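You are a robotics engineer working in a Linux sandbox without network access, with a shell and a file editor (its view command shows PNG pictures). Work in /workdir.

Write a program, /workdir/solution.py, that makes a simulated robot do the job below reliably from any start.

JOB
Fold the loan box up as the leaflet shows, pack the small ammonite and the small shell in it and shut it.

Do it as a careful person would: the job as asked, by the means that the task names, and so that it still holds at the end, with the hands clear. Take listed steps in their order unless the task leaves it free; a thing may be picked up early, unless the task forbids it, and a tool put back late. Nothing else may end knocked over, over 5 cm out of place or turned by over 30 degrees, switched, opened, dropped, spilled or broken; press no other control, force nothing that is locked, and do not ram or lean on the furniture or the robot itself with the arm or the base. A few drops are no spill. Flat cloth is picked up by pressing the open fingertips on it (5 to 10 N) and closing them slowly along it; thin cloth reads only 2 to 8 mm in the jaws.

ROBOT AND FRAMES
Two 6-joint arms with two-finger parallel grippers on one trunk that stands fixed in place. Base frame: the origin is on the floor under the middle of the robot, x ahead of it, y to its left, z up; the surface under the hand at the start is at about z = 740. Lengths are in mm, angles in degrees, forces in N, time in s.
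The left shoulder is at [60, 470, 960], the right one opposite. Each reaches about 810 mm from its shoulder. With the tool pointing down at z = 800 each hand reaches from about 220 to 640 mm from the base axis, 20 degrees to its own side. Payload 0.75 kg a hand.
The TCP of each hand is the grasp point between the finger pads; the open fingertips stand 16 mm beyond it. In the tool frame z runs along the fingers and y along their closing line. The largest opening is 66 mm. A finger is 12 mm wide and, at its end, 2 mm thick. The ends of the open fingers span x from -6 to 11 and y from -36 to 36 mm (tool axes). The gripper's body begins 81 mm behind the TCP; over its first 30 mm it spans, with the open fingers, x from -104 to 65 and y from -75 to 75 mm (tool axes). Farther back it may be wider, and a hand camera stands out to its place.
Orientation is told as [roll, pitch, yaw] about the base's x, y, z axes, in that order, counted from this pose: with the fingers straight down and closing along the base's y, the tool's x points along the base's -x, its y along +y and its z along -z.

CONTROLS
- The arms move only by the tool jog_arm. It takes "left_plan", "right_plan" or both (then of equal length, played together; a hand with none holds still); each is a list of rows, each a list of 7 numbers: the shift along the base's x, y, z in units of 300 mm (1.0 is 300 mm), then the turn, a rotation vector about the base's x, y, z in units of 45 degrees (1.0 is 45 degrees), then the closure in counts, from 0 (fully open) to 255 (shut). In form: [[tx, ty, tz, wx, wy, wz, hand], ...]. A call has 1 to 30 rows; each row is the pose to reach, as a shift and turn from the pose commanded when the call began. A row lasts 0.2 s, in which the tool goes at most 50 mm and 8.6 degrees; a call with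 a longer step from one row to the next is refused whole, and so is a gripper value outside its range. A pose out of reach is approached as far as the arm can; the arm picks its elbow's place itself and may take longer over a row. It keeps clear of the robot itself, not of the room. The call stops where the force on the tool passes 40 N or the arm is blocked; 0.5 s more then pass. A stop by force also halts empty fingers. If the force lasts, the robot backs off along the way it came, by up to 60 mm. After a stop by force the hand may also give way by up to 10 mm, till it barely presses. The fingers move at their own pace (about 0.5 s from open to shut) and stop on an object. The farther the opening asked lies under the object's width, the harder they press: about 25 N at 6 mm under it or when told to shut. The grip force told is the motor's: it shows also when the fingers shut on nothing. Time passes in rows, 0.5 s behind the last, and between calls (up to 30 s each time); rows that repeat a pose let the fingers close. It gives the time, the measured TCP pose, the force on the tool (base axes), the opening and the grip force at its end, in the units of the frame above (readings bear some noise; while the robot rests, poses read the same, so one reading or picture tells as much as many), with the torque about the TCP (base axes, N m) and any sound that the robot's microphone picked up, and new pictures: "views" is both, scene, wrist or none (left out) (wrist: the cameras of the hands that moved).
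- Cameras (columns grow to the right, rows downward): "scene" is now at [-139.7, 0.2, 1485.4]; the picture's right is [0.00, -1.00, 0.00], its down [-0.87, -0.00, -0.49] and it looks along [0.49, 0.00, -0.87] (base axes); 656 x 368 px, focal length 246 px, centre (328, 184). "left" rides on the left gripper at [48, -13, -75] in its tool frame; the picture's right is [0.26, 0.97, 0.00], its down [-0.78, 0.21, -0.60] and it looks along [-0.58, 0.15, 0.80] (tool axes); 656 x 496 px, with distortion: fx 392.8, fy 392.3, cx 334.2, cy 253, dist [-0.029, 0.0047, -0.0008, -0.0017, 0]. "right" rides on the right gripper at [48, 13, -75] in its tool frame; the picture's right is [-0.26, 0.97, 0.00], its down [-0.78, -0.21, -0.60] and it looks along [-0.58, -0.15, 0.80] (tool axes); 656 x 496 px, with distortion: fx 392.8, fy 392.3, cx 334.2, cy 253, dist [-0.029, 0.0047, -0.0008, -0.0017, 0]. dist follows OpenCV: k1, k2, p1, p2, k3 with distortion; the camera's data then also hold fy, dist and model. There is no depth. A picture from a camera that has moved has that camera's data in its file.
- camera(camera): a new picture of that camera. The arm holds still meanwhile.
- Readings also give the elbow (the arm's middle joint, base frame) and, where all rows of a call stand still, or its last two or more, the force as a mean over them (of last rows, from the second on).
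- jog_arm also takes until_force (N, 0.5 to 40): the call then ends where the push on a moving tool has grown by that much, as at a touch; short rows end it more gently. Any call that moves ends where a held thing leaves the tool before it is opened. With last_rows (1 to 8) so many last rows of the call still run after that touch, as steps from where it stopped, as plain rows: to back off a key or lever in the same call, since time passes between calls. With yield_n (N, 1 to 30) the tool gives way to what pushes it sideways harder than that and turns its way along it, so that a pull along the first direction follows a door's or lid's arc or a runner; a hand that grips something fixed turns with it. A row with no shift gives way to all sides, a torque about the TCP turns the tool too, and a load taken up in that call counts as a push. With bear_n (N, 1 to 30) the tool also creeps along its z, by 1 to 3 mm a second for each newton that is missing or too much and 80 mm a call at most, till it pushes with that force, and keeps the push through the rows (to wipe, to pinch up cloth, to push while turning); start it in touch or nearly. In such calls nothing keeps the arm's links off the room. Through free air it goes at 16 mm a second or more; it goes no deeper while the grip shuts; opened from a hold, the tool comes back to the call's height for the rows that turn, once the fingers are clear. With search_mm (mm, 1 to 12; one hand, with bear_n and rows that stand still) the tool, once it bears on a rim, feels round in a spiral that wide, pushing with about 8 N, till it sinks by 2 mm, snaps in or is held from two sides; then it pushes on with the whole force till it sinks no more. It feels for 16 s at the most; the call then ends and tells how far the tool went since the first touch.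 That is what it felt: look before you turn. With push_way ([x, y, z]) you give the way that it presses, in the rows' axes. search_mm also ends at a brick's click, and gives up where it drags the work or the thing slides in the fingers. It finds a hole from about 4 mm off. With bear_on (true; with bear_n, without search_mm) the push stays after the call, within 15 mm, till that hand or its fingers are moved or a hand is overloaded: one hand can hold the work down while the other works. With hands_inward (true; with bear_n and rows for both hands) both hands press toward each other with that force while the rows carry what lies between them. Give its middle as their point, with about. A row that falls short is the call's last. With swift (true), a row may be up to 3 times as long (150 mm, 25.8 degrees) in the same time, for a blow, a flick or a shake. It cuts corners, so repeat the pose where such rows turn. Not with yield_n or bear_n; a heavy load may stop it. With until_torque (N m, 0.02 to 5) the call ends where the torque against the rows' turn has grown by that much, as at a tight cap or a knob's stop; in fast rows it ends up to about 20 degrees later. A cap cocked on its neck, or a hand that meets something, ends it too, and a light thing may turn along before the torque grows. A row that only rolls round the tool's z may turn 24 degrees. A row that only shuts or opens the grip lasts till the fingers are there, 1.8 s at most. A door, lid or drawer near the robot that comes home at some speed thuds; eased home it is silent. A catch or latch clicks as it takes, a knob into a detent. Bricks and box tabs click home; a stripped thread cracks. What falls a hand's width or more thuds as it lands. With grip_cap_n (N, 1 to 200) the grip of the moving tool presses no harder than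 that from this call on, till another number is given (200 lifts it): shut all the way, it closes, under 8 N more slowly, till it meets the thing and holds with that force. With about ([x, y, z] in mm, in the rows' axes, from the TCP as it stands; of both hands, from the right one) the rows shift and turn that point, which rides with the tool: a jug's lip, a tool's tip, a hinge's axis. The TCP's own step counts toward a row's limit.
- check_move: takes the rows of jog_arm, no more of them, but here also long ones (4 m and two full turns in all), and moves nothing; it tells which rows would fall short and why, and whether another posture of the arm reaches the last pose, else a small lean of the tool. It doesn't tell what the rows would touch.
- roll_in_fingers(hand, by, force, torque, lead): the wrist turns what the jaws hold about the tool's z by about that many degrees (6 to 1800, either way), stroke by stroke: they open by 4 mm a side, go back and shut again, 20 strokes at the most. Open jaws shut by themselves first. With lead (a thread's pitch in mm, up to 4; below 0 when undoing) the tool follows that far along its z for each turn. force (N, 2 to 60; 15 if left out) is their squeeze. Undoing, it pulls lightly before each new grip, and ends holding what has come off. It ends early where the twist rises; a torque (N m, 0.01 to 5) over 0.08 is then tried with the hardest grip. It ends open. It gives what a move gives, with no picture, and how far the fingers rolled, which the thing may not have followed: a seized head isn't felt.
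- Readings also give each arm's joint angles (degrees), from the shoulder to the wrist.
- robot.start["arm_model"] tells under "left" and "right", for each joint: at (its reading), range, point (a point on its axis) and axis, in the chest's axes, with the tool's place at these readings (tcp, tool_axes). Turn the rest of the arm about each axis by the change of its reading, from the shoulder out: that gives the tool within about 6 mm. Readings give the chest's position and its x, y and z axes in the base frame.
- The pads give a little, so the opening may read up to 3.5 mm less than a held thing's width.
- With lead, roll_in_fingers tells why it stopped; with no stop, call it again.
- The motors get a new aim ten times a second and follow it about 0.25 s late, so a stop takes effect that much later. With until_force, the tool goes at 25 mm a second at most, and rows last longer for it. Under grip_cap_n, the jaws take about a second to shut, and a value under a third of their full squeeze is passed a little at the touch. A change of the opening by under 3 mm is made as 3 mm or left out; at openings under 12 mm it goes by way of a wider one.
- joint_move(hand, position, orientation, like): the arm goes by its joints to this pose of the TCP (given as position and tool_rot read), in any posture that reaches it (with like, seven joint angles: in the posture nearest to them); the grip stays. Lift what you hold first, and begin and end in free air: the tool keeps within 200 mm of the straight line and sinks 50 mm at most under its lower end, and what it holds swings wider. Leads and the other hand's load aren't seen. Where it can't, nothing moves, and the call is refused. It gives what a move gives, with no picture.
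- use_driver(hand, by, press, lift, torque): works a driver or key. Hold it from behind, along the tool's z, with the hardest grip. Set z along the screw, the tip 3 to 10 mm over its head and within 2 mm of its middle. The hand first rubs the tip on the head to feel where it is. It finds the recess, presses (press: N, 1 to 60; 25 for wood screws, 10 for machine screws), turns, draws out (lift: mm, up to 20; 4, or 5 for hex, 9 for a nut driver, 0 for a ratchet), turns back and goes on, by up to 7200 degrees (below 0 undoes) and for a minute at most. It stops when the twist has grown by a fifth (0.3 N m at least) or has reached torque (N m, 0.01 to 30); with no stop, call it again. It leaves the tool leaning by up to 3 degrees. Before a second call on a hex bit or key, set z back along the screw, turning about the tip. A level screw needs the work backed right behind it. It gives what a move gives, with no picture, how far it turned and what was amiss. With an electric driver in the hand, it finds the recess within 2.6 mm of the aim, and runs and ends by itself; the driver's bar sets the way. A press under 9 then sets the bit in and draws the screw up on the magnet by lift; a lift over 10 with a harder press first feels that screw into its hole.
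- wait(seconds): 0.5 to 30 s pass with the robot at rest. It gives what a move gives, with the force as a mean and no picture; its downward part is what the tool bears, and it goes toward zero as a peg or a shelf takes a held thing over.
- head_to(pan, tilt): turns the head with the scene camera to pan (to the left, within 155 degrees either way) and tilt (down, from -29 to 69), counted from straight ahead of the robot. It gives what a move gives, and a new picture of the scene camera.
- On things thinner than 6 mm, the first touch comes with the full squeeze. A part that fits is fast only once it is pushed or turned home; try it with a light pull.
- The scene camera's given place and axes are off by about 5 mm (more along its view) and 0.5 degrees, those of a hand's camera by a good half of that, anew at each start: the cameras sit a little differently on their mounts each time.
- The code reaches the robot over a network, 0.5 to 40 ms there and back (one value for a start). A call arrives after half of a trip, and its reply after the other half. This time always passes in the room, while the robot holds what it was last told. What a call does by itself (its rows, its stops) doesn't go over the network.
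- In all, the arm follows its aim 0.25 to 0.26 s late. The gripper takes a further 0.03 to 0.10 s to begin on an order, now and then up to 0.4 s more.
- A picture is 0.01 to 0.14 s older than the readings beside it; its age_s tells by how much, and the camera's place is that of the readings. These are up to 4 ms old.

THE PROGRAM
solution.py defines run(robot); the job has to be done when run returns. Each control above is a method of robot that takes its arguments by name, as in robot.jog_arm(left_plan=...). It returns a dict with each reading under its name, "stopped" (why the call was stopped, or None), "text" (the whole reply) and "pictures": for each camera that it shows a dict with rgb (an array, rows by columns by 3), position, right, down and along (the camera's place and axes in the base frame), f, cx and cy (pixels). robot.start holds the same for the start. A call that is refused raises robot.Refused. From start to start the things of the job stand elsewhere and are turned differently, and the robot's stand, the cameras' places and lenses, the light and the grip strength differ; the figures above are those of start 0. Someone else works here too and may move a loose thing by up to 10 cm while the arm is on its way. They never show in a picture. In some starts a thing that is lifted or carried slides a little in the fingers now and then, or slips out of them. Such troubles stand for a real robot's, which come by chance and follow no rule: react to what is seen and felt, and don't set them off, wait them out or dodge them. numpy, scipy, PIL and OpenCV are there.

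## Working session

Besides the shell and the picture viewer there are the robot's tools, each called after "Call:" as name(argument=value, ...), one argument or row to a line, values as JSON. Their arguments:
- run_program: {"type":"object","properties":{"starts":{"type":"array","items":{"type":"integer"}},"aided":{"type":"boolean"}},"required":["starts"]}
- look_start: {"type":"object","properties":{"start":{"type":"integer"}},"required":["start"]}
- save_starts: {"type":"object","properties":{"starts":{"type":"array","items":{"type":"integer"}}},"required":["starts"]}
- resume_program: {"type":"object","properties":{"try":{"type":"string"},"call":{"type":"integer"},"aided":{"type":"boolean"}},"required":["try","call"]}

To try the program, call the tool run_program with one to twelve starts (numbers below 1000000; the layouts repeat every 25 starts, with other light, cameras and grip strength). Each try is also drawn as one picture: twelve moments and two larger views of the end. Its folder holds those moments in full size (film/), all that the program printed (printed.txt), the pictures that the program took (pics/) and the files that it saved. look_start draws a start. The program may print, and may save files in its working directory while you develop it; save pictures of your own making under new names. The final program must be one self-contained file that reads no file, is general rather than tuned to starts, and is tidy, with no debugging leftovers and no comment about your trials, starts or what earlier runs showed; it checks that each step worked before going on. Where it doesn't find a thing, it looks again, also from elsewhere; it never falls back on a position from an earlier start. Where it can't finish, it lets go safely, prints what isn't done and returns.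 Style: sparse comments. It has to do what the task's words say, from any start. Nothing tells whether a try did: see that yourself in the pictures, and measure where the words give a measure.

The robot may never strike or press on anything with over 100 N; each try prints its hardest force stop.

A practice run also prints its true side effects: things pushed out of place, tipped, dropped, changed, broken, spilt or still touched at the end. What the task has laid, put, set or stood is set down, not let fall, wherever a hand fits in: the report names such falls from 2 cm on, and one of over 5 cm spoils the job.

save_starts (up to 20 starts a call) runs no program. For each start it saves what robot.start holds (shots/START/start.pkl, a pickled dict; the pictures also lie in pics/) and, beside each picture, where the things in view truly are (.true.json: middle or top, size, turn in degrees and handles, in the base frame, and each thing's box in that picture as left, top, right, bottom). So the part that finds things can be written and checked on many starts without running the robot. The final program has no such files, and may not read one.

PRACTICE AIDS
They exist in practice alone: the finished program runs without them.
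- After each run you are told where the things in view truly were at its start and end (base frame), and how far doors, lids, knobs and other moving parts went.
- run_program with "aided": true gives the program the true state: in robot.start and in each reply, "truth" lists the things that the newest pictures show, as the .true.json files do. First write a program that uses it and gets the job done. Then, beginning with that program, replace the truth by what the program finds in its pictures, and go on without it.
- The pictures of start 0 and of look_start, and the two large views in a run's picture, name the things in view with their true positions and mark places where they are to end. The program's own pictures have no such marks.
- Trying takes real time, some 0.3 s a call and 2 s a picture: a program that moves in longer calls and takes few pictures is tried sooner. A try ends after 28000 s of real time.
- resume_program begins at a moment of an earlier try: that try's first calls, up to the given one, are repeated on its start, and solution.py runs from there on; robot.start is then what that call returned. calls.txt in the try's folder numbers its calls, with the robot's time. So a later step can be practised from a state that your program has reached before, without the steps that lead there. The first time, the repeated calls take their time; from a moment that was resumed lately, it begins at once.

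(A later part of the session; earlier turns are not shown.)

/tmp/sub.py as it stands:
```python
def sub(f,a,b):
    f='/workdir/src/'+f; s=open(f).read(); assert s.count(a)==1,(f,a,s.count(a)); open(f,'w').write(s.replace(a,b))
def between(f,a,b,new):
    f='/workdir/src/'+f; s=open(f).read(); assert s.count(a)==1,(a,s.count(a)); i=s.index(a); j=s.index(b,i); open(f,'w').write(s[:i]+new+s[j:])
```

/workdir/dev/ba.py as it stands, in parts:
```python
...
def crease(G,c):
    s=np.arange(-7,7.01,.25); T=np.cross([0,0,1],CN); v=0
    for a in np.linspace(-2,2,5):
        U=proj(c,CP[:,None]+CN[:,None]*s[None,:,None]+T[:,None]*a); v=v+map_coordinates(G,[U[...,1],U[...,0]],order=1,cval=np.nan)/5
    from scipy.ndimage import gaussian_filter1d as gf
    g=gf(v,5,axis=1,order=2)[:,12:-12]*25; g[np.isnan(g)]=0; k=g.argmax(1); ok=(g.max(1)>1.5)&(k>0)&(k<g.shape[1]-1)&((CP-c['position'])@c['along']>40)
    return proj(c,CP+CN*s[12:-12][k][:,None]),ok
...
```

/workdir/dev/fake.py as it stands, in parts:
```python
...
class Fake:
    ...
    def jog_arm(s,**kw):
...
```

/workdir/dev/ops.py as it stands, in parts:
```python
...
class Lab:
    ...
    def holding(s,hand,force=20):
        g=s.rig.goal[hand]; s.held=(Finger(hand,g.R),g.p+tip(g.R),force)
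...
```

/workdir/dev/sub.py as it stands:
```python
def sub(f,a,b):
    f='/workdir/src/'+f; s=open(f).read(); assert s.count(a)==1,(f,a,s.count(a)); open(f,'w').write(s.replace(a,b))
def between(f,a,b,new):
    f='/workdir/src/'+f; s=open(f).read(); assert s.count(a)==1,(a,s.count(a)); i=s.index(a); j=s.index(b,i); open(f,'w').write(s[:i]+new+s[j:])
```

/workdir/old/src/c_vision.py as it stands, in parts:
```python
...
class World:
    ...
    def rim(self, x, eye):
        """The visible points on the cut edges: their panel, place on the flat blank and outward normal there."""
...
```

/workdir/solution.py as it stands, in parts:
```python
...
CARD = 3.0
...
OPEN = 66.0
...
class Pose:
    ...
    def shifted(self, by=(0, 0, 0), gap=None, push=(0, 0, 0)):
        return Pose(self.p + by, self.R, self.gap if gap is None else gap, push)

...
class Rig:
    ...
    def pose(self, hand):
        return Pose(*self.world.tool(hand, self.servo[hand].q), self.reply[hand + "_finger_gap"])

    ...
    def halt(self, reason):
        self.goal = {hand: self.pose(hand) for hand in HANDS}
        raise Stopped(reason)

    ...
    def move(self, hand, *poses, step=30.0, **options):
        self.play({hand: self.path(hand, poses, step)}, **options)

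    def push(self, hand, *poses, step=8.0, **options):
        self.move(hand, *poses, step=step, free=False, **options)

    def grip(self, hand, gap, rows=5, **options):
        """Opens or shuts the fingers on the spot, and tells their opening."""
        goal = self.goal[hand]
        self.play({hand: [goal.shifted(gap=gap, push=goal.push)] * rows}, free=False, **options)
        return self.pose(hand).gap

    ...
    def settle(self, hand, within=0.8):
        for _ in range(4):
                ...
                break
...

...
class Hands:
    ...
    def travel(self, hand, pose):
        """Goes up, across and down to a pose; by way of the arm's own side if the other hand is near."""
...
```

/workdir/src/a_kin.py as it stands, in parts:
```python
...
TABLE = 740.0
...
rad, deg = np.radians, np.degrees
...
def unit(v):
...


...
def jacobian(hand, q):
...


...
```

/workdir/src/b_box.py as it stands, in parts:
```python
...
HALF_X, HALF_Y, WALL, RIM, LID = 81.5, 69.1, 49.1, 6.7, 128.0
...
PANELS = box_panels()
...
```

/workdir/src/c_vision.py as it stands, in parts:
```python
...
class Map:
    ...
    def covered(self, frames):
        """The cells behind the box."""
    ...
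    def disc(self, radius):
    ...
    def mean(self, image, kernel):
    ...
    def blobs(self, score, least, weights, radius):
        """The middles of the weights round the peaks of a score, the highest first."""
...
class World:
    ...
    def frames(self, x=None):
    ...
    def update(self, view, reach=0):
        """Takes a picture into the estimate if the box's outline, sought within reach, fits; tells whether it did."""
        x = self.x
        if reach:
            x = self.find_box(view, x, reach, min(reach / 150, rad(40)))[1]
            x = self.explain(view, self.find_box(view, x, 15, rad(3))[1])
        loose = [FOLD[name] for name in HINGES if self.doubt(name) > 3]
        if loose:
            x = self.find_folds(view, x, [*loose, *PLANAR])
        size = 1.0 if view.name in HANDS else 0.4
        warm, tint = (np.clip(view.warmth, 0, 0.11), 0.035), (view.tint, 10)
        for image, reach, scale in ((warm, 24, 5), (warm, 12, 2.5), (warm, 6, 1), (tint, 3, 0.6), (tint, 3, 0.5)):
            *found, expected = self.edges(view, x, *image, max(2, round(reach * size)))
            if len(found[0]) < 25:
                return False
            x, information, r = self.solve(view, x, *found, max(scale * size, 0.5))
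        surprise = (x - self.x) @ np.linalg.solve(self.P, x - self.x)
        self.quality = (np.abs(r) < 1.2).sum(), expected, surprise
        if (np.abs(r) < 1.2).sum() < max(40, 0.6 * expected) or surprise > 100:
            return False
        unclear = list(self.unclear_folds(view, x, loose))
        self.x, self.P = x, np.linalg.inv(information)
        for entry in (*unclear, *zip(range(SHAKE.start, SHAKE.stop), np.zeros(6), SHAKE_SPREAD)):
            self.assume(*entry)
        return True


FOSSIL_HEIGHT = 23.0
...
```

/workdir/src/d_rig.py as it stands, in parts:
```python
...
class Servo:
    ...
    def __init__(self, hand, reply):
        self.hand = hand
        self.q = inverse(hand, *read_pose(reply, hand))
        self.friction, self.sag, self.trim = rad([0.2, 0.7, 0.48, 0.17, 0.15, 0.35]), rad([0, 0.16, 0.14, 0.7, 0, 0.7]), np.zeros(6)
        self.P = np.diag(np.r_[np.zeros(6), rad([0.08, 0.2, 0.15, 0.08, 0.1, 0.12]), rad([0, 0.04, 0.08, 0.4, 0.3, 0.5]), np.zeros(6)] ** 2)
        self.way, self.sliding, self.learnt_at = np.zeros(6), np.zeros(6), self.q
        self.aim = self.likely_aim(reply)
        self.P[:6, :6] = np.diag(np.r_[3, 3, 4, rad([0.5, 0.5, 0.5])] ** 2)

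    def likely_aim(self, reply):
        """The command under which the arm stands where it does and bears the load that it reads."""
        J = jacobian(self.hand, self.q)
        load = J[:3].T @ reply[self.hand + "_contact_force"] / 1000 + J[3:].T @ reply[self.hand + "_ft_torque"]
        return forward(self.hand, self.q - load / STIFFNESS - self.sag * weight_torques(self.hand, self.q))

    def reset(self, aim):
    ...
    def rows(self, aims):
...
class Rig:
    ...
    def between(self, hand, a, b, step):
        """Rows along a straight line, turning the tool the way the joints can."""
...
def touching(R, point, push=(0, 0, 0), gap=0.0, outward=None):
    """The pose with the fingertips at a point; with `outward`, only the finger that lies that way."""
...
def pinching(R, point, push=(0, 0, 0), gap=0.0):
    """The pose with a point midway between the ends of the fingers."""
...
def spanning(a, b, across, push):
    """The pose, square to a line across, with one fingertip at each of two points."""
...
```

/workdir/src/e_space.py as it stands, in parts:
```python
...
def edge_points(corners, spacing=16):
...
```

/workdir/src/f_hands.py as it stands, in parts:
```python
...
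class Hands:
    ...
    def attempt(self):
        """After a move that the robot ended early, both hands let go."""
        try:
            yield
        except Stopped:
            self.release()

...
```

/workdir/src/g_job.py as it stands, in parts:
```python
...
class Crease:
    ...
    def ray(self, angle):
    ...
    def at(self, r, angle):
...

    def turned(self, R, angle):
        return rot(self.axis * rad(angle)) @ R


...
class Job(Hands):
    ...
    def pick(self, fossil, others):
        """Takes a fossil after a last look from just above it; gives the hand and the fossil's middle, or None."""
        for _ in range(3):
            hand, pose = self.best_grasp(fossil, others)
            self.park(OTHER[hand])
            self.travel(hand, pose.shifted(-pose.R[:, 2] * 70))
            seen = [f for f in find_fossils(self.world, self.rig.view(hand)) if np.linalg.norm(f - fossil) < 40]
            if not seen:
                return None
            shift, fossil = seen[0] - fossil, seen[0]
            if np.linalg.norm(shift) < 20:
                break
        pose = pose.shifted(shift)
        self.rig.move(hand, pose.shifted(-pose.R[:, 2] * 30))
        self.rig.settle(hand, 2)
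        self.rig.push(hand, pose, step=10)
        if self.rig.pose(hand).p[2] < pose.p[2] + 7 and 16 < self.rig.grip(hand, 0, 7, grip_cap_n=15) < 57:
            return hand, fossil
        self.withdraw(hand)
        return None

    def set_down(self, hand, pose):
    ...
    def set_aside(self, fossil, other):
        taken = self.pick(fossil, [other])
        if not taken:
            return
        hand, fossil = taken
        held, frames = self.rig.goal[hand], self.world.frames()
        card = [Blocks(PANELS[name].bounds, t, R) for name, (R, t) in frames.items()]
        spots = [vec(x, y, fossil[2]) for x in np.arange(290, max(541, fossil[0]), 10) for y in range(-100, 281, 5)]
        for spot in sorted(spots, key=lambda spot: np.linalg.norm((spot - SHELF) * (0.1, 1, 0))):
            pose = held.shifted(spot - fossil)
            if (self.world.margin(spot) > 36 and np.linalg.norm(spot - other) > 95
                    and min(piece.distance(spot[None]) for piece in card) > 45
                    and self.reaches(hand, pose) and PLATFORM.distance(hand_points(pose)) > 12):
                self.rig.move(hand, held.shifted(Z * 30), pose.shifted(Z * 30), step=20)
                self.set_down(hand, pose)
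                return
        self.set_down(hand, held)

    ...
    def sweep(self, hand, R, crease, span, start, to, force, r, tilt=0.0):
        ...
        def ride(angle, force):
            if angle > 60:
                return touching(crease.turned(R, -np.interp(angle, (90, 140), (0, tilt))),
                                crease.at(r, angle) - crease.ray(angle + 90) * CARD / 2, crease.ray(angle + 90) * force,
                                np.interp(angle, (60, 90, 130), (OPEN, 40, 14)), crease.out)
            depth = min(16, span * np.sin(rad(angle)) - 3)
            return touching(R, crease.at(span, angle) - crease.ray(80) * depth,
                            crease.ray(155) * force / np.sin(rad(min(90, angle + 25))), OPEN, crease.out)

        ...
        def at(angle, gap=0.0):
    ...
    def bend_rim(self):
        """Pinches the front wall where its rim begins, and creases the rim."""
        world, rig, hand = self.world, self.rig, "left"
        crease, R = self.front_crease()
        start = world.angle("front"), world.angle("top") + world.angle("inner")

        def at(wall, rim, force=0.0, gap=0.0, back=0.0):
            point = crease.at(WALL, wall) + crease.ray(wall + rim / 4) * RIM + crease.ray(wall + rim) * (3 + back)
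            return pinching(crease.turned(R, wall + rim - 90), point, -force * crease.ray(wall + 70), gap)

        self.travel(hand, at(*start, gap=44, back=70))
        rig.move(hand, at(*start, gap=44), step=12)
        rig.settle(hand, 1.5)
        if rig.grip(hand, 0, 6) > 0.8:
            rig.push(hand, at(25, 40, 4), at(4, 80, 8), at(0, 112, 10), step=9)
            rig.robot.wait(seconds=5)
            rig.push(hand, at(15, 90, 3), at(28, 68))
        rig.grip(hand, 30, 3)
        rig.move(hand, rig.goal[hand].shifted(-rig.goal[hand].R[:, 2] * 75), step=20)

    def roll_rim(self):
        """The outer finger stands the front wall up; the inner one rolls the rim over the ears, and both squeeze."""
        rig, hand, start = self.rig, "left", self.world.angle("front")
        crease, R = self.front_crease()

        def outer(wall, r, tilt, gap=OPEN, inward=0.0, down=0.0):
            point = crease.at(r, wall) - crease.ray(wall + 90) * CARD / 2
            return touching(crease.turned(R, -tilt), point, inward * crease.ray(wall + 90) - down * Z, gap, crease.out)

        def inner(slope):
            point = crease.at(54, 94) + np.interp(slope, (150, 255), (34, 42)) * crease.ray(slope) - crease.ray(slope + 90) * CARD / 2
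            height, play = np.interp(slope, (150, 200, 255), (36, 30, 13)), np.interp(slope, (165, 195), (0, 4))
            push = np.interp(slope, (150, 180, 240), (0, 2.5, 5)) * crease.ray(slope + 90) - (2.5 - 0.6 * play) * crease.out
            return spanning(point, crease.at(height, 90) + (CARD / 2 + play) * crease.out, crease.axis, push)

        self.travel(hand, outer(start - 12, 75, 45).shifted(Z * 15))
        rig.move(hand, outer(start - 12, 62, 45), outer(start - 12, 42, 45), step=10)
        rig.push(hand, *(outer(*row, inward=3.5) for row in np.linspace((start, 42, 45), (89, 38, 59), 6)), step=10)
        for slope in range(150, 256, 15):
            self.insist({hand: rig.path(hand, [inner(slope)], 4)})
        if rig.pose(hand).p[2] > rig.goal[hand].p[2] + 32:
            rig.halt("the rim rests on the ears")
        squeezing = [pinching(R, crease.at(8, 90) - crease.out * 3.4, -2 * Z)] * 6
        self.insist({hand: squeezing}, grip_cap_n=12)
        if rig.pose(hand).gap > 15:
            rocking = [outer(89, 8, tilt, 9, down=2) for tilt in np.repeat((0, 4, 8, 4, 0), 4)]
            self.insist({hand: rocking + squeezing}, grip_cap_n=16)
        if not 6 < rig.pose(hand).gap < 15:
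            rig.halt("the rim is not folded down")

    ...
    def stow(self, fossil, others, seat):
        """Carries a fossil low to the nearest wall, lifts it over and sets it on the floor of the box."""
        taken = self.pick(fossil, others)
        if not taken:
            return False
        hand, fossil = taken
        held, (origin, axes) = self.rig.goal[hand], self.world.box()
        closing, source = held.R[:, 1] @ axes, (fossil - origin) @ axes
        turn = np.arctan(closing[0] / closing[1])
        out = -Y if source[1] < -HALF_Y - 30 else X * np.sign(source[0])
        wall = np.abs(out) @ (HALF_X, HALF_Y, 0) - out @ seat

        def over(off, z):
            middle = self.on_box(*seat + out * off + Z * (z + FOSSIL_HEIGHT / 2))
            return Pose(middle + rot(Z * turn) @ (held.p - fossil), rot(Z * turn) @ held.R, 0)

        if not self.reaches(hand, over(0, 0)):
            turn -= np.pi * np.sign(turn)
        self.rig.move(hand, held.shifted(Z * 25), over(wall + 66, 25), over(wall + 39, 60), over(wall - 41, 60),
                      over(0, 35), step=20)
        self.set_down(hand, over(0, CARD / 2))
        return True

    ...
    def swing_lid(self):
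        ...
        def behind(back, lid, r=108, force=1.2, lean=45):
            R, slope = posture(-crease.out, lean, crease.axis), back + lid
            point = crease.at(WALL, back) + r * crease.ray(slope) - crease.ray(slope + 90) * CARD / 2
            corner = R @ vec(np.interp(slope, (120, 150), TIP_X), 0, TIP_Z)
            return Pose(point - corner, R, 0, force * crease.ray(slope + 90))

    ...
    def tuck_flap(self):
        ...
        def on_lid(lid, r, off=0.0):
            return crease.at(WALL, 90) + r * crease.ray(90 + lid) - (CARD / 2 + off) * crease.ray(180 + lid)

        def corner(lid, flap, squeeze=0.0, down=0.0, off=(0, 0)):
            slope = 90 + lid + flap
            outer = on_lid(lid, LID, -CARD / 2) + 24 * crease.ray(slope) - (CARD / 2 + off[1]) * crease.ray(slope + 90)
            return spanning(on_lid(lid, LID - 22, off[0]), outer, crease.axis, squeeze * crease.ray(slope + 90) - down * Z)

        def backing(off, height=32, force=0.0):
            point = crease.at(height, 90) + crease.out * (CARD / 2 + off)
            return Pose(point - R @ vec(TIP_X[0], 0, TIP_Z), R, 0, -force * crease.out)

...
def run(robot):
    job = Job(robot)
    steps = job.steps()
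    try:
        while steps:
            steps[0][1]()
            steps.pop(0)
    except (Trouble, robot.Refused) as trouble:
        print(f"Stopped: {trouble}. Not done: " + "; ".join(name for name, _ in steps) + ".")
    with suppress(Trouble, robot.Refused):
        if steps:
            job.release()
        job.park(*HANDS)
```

View /workdir/m.png

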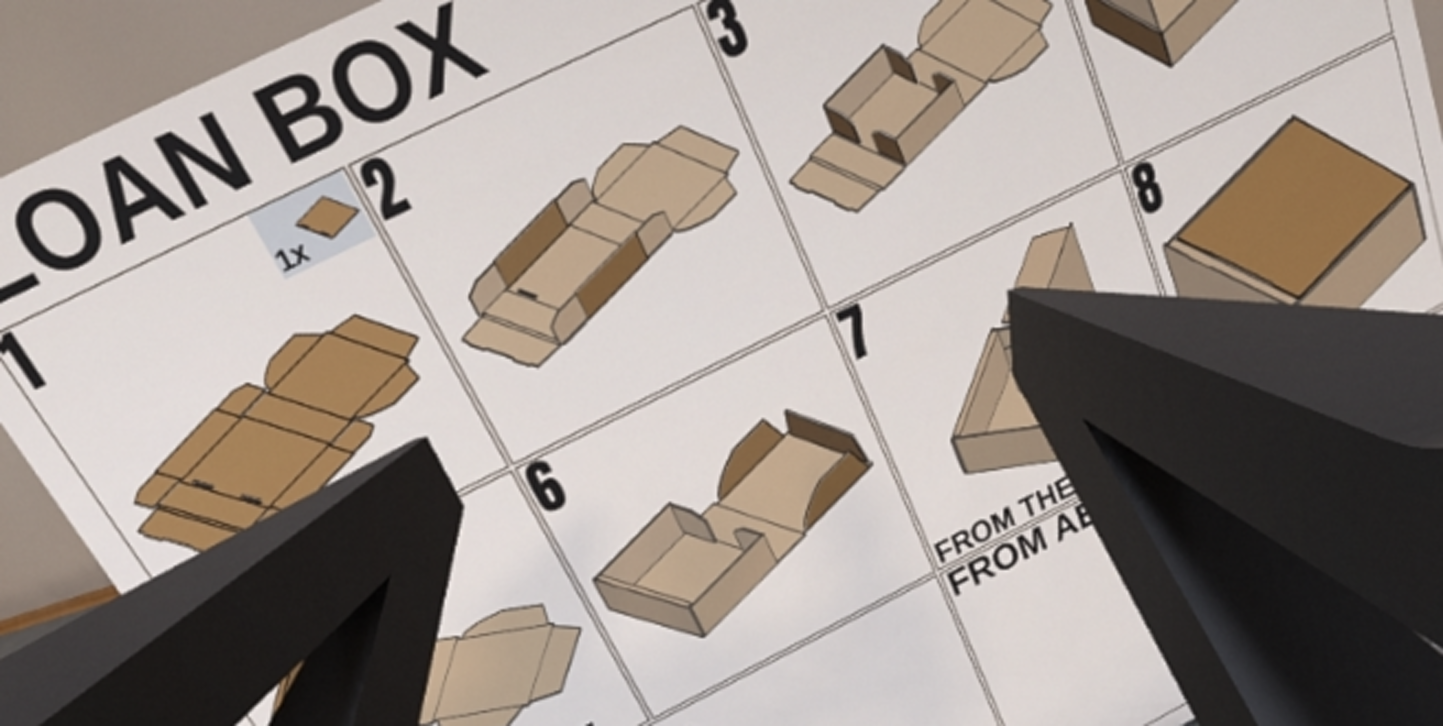

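```bash
cd /workdir; python3 - <<'E'
exec(open('/workdir/dev/sub.py').read())
sub('g_job.py','''        self.rig.settle(hand, 2)
        self.rig.push(hand, pose.shifted(-Z), step=4)
        self.rig.grip(hand, min(OPEN, width + 12), 4, grip_cap_n=200)
        self.rig.move(hand, self.rig.goal[hand].shifted(Z * 70), step=15)
''','''        if self.rig.pose(hand).p[2] > pose.p[2] + 22:
            self.rig.halt("something is under the fossil")
        self.rig.settle(hand, 2)
        self.rig.push(hand, pose.shifted(-Z), step=4)
        self.rig.grip(hand, min(OPEN, width + 12), 4, grip_cap_n=200)
        self.rig.move(hand, self.rig.goal[hand].shifted(Z * 70), step=15)

    def carry(self, hand, *way):
        """Sets a fossil down at the end of a way; if the way is barred, back where it was taken."""
        taken = self.rig.goal[hand]
        try:
            self.rig.move(hand, *way[:-1], step=20)
            self.set_down(hand, way[-1])
        except Stopped:
            if self.rig.goal[hand].p[2] > taken.p[2] + 10 and self.rig.grip(hand, 0) > 16:
                self.travel(hand, taken.shifted(Z * 25))
                self.set_down(hand, taken)
            raise
''')
sub('g_job.py','''                self.rig.move(hand, held.shifted(Z * 30), pose.shifted(Z * 30), step=20)
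                self.set_down(hand, pose)
''','''                self.carry(hand, held.shifted(Z * 30), pose.shifted(Z * 30), pose)
''')
sub('g_job.py','''        self.rig.move(hand, held.shifted(Z * 25), over(wall + 66, 25), over(wall + 39, 60), over(wall - 41, 60),
                      over(0, 35), step=20)
        self.set_down(hand, over(0, CARD / 2))
''','''        self.carry(hand, held.shifted(Z * 25), over(wall + 66, 25), over(wall + 39, 60), over(wall - 41, 60),
                   over(0, 35), over(0, CARD / 2))
''')
sub('c_vision.py','''        self.quality = (np.abs(r) < 1.2).sum(), expected, surprise
''','')
E
cat > dev/mk.sh <<'E'
#!/bin/bash
# usage: mk.sh 'settings' [experiment file]
cd /workdir; cat src/*.py dev/harness.py | sed 's/^        surprise = .*/&; self.quality = (np.abs(r) < 1.2).sum(), expected, surprise/' > solution.py; echo "$1" >> solution.py; [ -n "$2" ] && cat dev/$2.py >> solution.py; python3 -m py_compile solution.py
E
awk 'length>120{print FILENAME":"FNR": "$0}' src/*.py; python3 -m pyflakes --version 2>/dev/null
```

```text
src/c_vision.py:215:         fits = [flat.card[flat.covered(self.frames(np.where(np.arange(len(x)) == i, value, x))) > 0].sum() for value in values]
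src/c_vision.py:341:     return [middle - Z * (FOSSIL_HEIGHT / 2 - CARD) for middle in flat.blobs(flat.mean(relief, flat.disc(23)), 0.22, relief, 29)]
src/d_rig.py:34:         self.friction, self.sag, self.trim = rad([0.2, 0.7, 0.48, 0.17, 0.15, 0.35]), rad([0, 0.16, 0.14, 0.7, 0, 0.7]), np.zeros(6)
src/d_rig.py:35:         self.P = np.diag(np.r_[np.zeros(6), rad([0.08, 0.2, 0.15, 0.08, 0.1, 0.12]), rad([0, 0.04, 0.08, 0.4, 0.3, 0.5]), np.zeros(6)] ** 2)
src/d_rig.py:58:             self.sliding = np.where(moves, np.where(self.sliding * self.way < 0, 0, self.sliding) + q - at, self.sliding)
src/d_rig.py:78:         self.P = self.P * fade * fade[:, None] + np.diag(np.r_[np.zeros(18), np.full(6, rad(0.1) ** 2 * (2 * moved + 0.05))])
src/d_rig.py:83:         H = np.hstack([-np.linalg.pinv(jacobian(self.hand, commanded)) @ turn, np.diag(self.way), -np.diag(weight), np.eye(6)])[use]
src/d_rig.py:137:         self.reply = self.robot.jog_arm(**{hand + "_plan": self.servo[hand].rows(aims[hand]) for hand in aims}, **options)
src/d_rig.py:161:         n = int(max(1, np.ceil(np.linalg.norm(b.p - a.p) / step), np.ceil(deg(turn) / min(5.5, step / 2)), np.ceil(abs(b.gap - a.gap) / 22)))
src/f_hands.py:125:             if unit(pose.p + R @ self.world.mount[hand][0] - spot)[2] > 0.65 and 840 < pose.p[2] < 1000 and pose.p[0] > 280 and self.fits(hand, pose):
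src/g_job.py:111:         walls = np.vstack([edge_points([PANELS[name].bounds], 8) @ R.T + t for name, (R, t) in self.world.frames().items()])
src/g_job.py:353:             point = crease.at(54, 94) + np.interp(slope, (150, 255), (34, 42)) * crease.ray(slope) - crease.ray(slope + 90) * CARD / 2
src/g_job.py:355:             push = np.interp(slope, (150, 180, 240), (0, 2.5, 5)) * crease.ray(slope + 90) - (2.5 - 0.6 * play) * crease.out
src/g_job.py:523:             return pinching(crease.turned(R, flap - 90 + 0.95 * angle), crease.at(WALL + LID, angle) + 12 * crease.ray(flap + angle),
src/g_job.py:558:         rig.push("left", holding.shifted(), holding.shifted(Z * 10 - crease.out * 15), holding.shifted(Z * 15 - crease.out * 110), step=12)
src/g_job.py:574:             return spanning(on_lid(lid, LID - 22, off[0]), outer, crease.axis, squeeze * crease.ray(slope + 90) - down * Z)
src/g_job.py:587:         rig.move("right", rig.goal["right"].shifted(30 * (Z + crease.out)), backing(25, 80), backing(15), backing(2), step=15)
```

```bash
cd /workdir; cat dev/fake.py | head -40; python3 - <<'E'
exec(open('/workdir/dev/sub.py').read())
sub('c_vision.py','''        fits = [flat.card[flat.covered(self.frames(np.where(np.arange(len(x)) == i, value, x))) > 0].sum() for value in values]
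''','''        states = (np.where(np.arange(len(x)) == i, value, x) for value in values)
        fits = [flat.card[flat.covered(self.frames(state)) > 0].sum() for state in states]
''')
sub('c_vision.py','''    return [middle - Z * (FOSSIL_HEIGHT / 2 - CARD) for middle in flat.blobs(flat.mean(relief, flat.disc(23)), 0.22, relief, 29)]
''','''    score = flat.mean(relief, flat.disc(23))
    return [middle - Z * (FOSSIL_HEIGHT / 2 - CARD) for middle in flat.blobs(score, 0.22, relief, 29)]
''')
between('d_rig.py','        self.friction, self.sag, self.trim = rad([0.2','    def likely_aim','''        self.aim = self.likely_aim(reply)
        self.friction = rad([0.2, 0.7, 0.48, 0.17, 0.15, 0.35])
        self.sag, self.trim = rad([0, 0.16, 0.14, 0.7, 0, 0.7]), np.zeros(6)
        # The covariance of aim, friction, sag and trim.
        self.P = np.diag(np.r_[3, 3, 4, rad([0.5, 0.5, 0.5]), rad([0.08, 0.2, 0.15, 0.08, 0.1, 0.12]),
                               rad([0, 0.04, 0.08, 0.4, 0.3, 0.5]), np.zeros(6)] ** 2)
        self.way, self.sliding, self.learnt_at = np.zeros(6), np.zeros(6), self.q

''')
sub('d_rig.py','''            self.sliding = np.where(moves, np.where(self.sliding * self.way < 0, 0, self.sliding) + q - at, self.sliding)
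''','''            so_far = np.where(self.sliding * self.way < 0, 0, self.sliding)
            self.sliding = np.where(moves, so_far + q - at, self.sliding)
''')
sub('d_rig.py','''        self.P = self.P * fade * fade[:, None] + np.diag(np.r_[np.zeros(18), np.full(6, rad(0.1) ** 2 * (2 * moved + 0.05))])
''','''        drift = np.r_[np.zeros(18), np.full(6, rad(0.1) ** 2 * (2 * moved + 0.05))]
        self.P = self.P * fade * fade[:, None] + np.diag(drift)
''')
sub('d_rig.py','''        H = np.hstack([-np.linalg.pinv(jacobian(self.hand, commanded)) @ turn, np.diag(self.way), -np.diag(weight), np.eye(6)])[use]
''','''        by_aim = -np.linalg.pinv(jacobian(self.hand, commanded)) @ turn
        H = np.hstack([by_aim, np.diag(self.way), -np.diag(weight), np.eye(6)])[use]
''')
sub('d_rig.py','''        self.reply = self.robot.jog_arm(**{hand + "_plan": self.servo[hand].rows(aims[hand]) for hand in aims}, **options)
''','''        plans = {hand + "_plan": self.servo[hand].rows(aims[hand]) for hand in aims}
        self.reply = self.robot.jog_arm(**plans, **options)
''')
sub('d_rig.py','''        n = int(max(1, np.ceil(np.linalg.norm(b.p - a.p) / step), np.ceil(deg(turn) / min(5.5, step / 2)), np.ceil(abs(b.gap - a.gap) / 22)))
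''','''        needs = np.linalg.norm(b.p - a.p) / step, deg(turn) / min(5.5, step / 2), abs(b.gap - a.gap) / 22
        n = int(np.ceil(max(1, *needs)))
''')
sub('f_hands.py','''            if unit(pose.p + R @ self.world.mount[hand][0] - spot)[2] > 0.65 and 840 < pose.p[2] < 1000 and pose.p[0] > 280 and self.fits(hand, pose):
''','''            steep = unit(pose.p + R @ self.world.mount[hand][0] - spot)[2] > 0.65
            if steep and 840 < pose.p[2] < 1000 and pose.p[0] > 280 and self.fits(hand, pose):
''')
sub('f_hands.py','"""After a move that the robot ended early, both hands let go."""','"""After a move that did not get to its end, both hands let go."""')
sub('g_job.py','''        walls = np.vstack([edge_points([PANELS[name].bounds], 8) @ R.T + t for name, (R, t) in self.world.frames().items()])
        walls = walls[walls[:, 2] > TABLE + 10]
''','''        frames = self.world.frames()
        card = np.vstack([edge_points([PANELS[name].bounds], 8) @ R.T + t for name, (R, t) in frames.items()])
        walls = card[card[:, 2] > TABLE + 10]
''')
sub('g_job.py','''    def turned(self, R, angle):''','''    def face(self, r, angle, off=0.0):
        """From a hinge to a point on the outer face of a panel that stands at this angle, or `off` it."""
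        return r * self.ray(angle) - (CARD / 2 + off) * self.ray(angle + 90)

    def turned(self, R, angle):''')
sub('g_job.py','crease.at(r, angle) - crease.ray(angle + 90) * CARD / 2, crease.ray(angle + 90) * force','crease.origin + crease.face(r, angle), crease.ray(angle + 90) * force')
between('g_job.py','        def outer(wall, r, tilt','        self.travel(hand, outer(start - 12','''        def outer(wall, r, tilt, gap=OPEN, inward=0.0, down=0.0):
            push = inward * crease.ray(wall + 90) - down * Z
            return touching(crease.turned(R, -tilt), crease.origin + crease.face(r, wall), push, gap, crease.out)

        def inner(slope):
            point = crease.at(54, 94) + crease.face(np.interp(slope, (150, 255), (34, 42)), slope)
            height, play = np.interp(slope, (150, 200, 255), (36, 30, 13)), np.interp(slope, (165, 195), (0, 4))
            force = np.interp(slope, (150, 180, 240), (0, 2.5, 5))
            push = force * crease.ray(slope + 90) - (2.5 - 0.6 * play) * crease.out
            return spanning(point, crease.origin + crease.face(height, 90, play), crease.axis, push)

''')
sub('g_job.py','''            return pinching(crease.turned(R, flap - 90 + 0.95 * angle), crease.at(WALL + LID, angle) + 12 * crease.ray(flap + angle),
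                            pull * (crease.ray(angle) + 0.3 * crease.ray(angle + 90)), gap)
''','''            point = crease.at(WALL + LID, angle) + 12 * crease.ray(flap + angle)
            push = pull * (crease.ray(angle) + 0.3 * crease.ray(angle + 90))
            return pinching(crease.turned(R, flap - 90 + 0.95 * angle), point, push, gap)
''')
sub('g_job.py','crease.at(WALL, back) + r * crease.ray(slope) - crease.ray(slope + 90) * CARD / 2','crease.at(WALL, back) + crease.face(r, slope)')
sub('g_job.py','''holding.shifted(Z * 10 - crease.out * 15), holding.shifted(Z * 15''','''holding.shifted(Z * 10 - crease.out * 15),
                 holding.shifted(Z * 15''')
sub('g_job.py','crease.at(WALL, 90) + r * crease.ray(90 + lid) - (CARD / 2 + off) * crease.ray(180 + lid)','crease.at(WALL, 90) + crease.face(r, 90 + lid, off)')
sub('g_job.py','''24 * crease.ray(slope) - (CARD / 2 + off[1]) * crease.ray(slope + 90)
            return spanning(on_lid(lid, LID - 22, off[0]), outer, crease.axis, squeeze * crease.ray(slope + 90) - down * Z)
''','''crease.face(24, slope, off[1])
            push = squeeze * crease.ray(slope + 90) - down * Z
            return spanning(on_lid(lid, LID - 22, off[0]), outer, crease.axis, push)
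''')
sub('g_job.py','point = crease.at(height, 90) + crease.out * (CARD / 2 + off)','point = crease.origin + crease.face(height, 90, off)')
sub('g_job.py','''        rig.move("right", rig.goal["right"].shifted(30 * (Z + crease.out)), backing(25, 80), backing(15), backing(2), step=15)
''','''        lifted = rig.goal["right"].shifted(30 * (Z + crease.out))
        rig.move("right", lifted, backing(25, 80), backing(15), backing(2), step=15)
''')
sub('g_job.py','"""Pinches the front wall where its rim begins, and creases the rim."""','"""Pinches the front wall\'s inner panel at its root and creases it there."""')
E
sed -n 28,42p src/d_rig.py; awk 'length>120{print FILENAME":"FNR": "$0}' src/*.py; cat dev/sub.py
```

```text
# dry run of solution.py against an ideal robot with make-believe sight, to catch slips of the pen and poses out of reach
import sys,pickle,os,numpy as np,json,glob
os.makedirs('/tmp/dry',exist_ok=True); os.chdir('/tmp/dry')
from scipy.spatial.transform import Rotation
G={}; exec(compile(open('/workdir/solution.py').read(),'solution.py','exec'),G)
TRUE=np.load('/workdir/dev/truepose.npy')
class Refused(Exception): pass
class Fake:
    Refused=Refused
    def __init__(s,start): s.start=start; s.r=dict(start); s.r['stopped']=None; s.r['text']=''
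    def jog_arm(s,**kw):
        s.r=dict(s.r); s.r['text']='click' if 'lock_front' in [x.name for x in G['traceback'].extract_stack()] and s.quiet else ''; s.r.pop('pictures',None)
        for h in ('left','right'):
            if h+'_plan' in kw:
                rows=np.array(kw[h+'_plan']); assert len(rows)<=30; s.r['time']+=len(rows)*.2+.5
                p,R=G['read_pose'](s.r,h); p=p+rows[-1,:3]*300; R=G['rot'](np.radians(rows[-1,3:6]*45))@R
                s.r[h+'_position']=list(p); s.r[h+'_tool_rot']=list(Rotation.from_matrix(R@G['DOWN']).as_euler('xyz',degrees=True)); s.r[h+'_finger_gap']=max(2.2,66*(1-rows[-1,6]/255))
                if rows[-1,6]>250:
                    for i,f in enumerate(s.fossils):
                        if np.linalg.norm(f-p)<25 and h not in s.held: s.held[h]=(i,f-p)
                    if h in s.held: s.fossils[s.held[h][0]]=p+s.held[h][1]; s.r[h+'_finger_gap']=45
                else: s.held.pop(h,None)
        return s.r
    def __getattr__(s,n): return lambda **kw: {**s.r,'pictures':s.start['pictures']}
S=G['Servo']; rows0=S.rows
def commands(self,joints,poses,at):
    self.sliding=np.zeros(6); return [G['Pose'](*G['forward'](self.hand,q),p.gap) for q,p in zip(joints,poses)]
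def rows(self,aims):
    self.aim=G['read_pose'](F.r,self.hand); return rows0(self,aims)
S.commands=commands; S.rows=rows; S.learn=lambda s: None
def update(w,view,reach=0):
    for n in G['HINGES']: w.assume_fold(n,90 if n in ('back','lid') and round(w.angle(n))==80 else w.angle(n),1)
    return True
G['World'].update=update; G['find_fossils']=lambda w,v: [f.copy() for f in F.fossils if min(np.abs(f-w.box()[0])[:2]<70)==0]
G['find_packed']=lambda w,v: [f.copy() for f in F.fossils if min(np.abs(f-w.box()[0])[:2]<70)==1]
G['Job'].scene_views=lambda s: (s.let_go(),s.park(*G['HANDS']),iter([G['View']('scene',F.start,F.start)]))[-1]
G['Spy'].see=lambda s,r: None
for n in sys.argv[1:] or ['1']:
    st=pickle.load(open(f'/workdir/shots/{n}/start.pkl','rb')); F=Fake(st); F.quiet=True; F.held={}
    th={t['name']:t for f in glob.glob(f'/workdir/shots/{n}/pics/*.true.json') for t in json.load(open(f))['things']}
class Servo:
    """Learns how far each joint of an arm lags its command by friction and weight, and commands that much more."""

    def __init__(self, hand, reply):
        self.hand = hand
        self.q = inverse(hand, *read_pose(reply, hand))
        self.aim = self.likely_aim(reply)
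        self.friction = rad([0.2, 0.7, 0.48, 0.17, 0.15, 0.35])
        self.sag, self.trim = rad([0, 0.16, 0.14, 0.7, 0, 0.7]), np.zeros(6)
        # The covariance of aim, friction, sag and trim.
        self.P = np.diag(np.r_[3, 3, 4, rad([0.5, 0.5, 0.5]), rad([0.08, 0.2, 0.15, 0.08, 0.1, 0.12]),
                               rad([0, 0.04, 0.08, 0.4, 0.3, 0.5]), np.zeros(6)] ** 2)
        self.way, self.sliding, self.learnt_at = np.zeros(6), np.zeros(6), self.q

    def likely_aim(self, reply):
def sub(f,a,b):
    f='/workdir/src/'+f; s=open(f).read(); assert s.count(a)==1,(f,a,s.count(a)); open(f,'w').write(s.replace(a,b))
def between(f,a,b,new):
    f='/workdir/src/'+f; s=open(f).read(); assert s.count(a)==1,(a,s.count(a)); i=s.index(a); j=s.index(b,i); open(f,'w').write(s[:i]+new+s[j:])
```

```bash
cd /workdir; python3 - <<'E'
exec(open('/workdir/dev/sub.py').read())
sub('d_rig.py','''        self.aim = self.likely_aim(reply)
        self.friction''','''        self.friction''')
sub('d_rig.py','''np.zeros(6), np.zeros(6), self.q
''','''np.zeros(6), np.zeros(6), self.q
        self.aim = self.likely_aim(reply)
''')
E
sed "s/rows=np.array(kw\[h+'_plan'\]);/rows=np.array(kw[h+'_plan']); open(os.environ['OUT'],'a').write(str((np.round(rows,4)+0.0).tolist())+'\\\\n');/" dev/fake.py > dev/fake2.py
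rm -f /tmp/a.txt /tmp/b.txt
(cat old/src_070/*.py dev/harness.py; cat dev/T) > solution.py; OUT=/tmp/a.txt python3 dev/fake2.py 3 9 | tail -3
dev/mk.sh "$(cat dev/T)"; OUT=/tmp/b.txt python3 dev/fake2.py 3 9 | tail -3; wc -l /tmp/a.txt /tmp/b.txt; cmp /tmp/a.txt /tmp/b.txt && echo same
```

```text
    box [345.   5. 742.] [array([381.,  11., 753.]), array([309.,  12., 754.])]
9 == s10 call 402 t=971
    box [345. 115. 742.] [array([378., 124., 754.]), array([312., 124., 753.])]
    box [345.   5. 742.] [array([381.,  11., 753.]), array([309.,  12., 754.])]
9 == s10 call 402 t=971
    box [345. 115. 742.] [array([378., 124., 754.]), array([312., 124., 753.])]
   692 /tmp/a.txt
   692 /tmp/b.txt
  1384 total
same
```

```bash
cd /workdir; python3 - <<'E'
exec(open('/workdir/dev/sub.py').read())
sub('g_job.py','    except (Trouble, robot.Refused) as trouble:','    except Exception as trouble:')
E
cat src/*.py > solution.py; python3 -m py_compile solution.py; cp -r src old/src_074; grep -n "open(\|pickle\|truth" solution.py; wc solution.py
```

```text
 1743 10310 85068 solution.py
```

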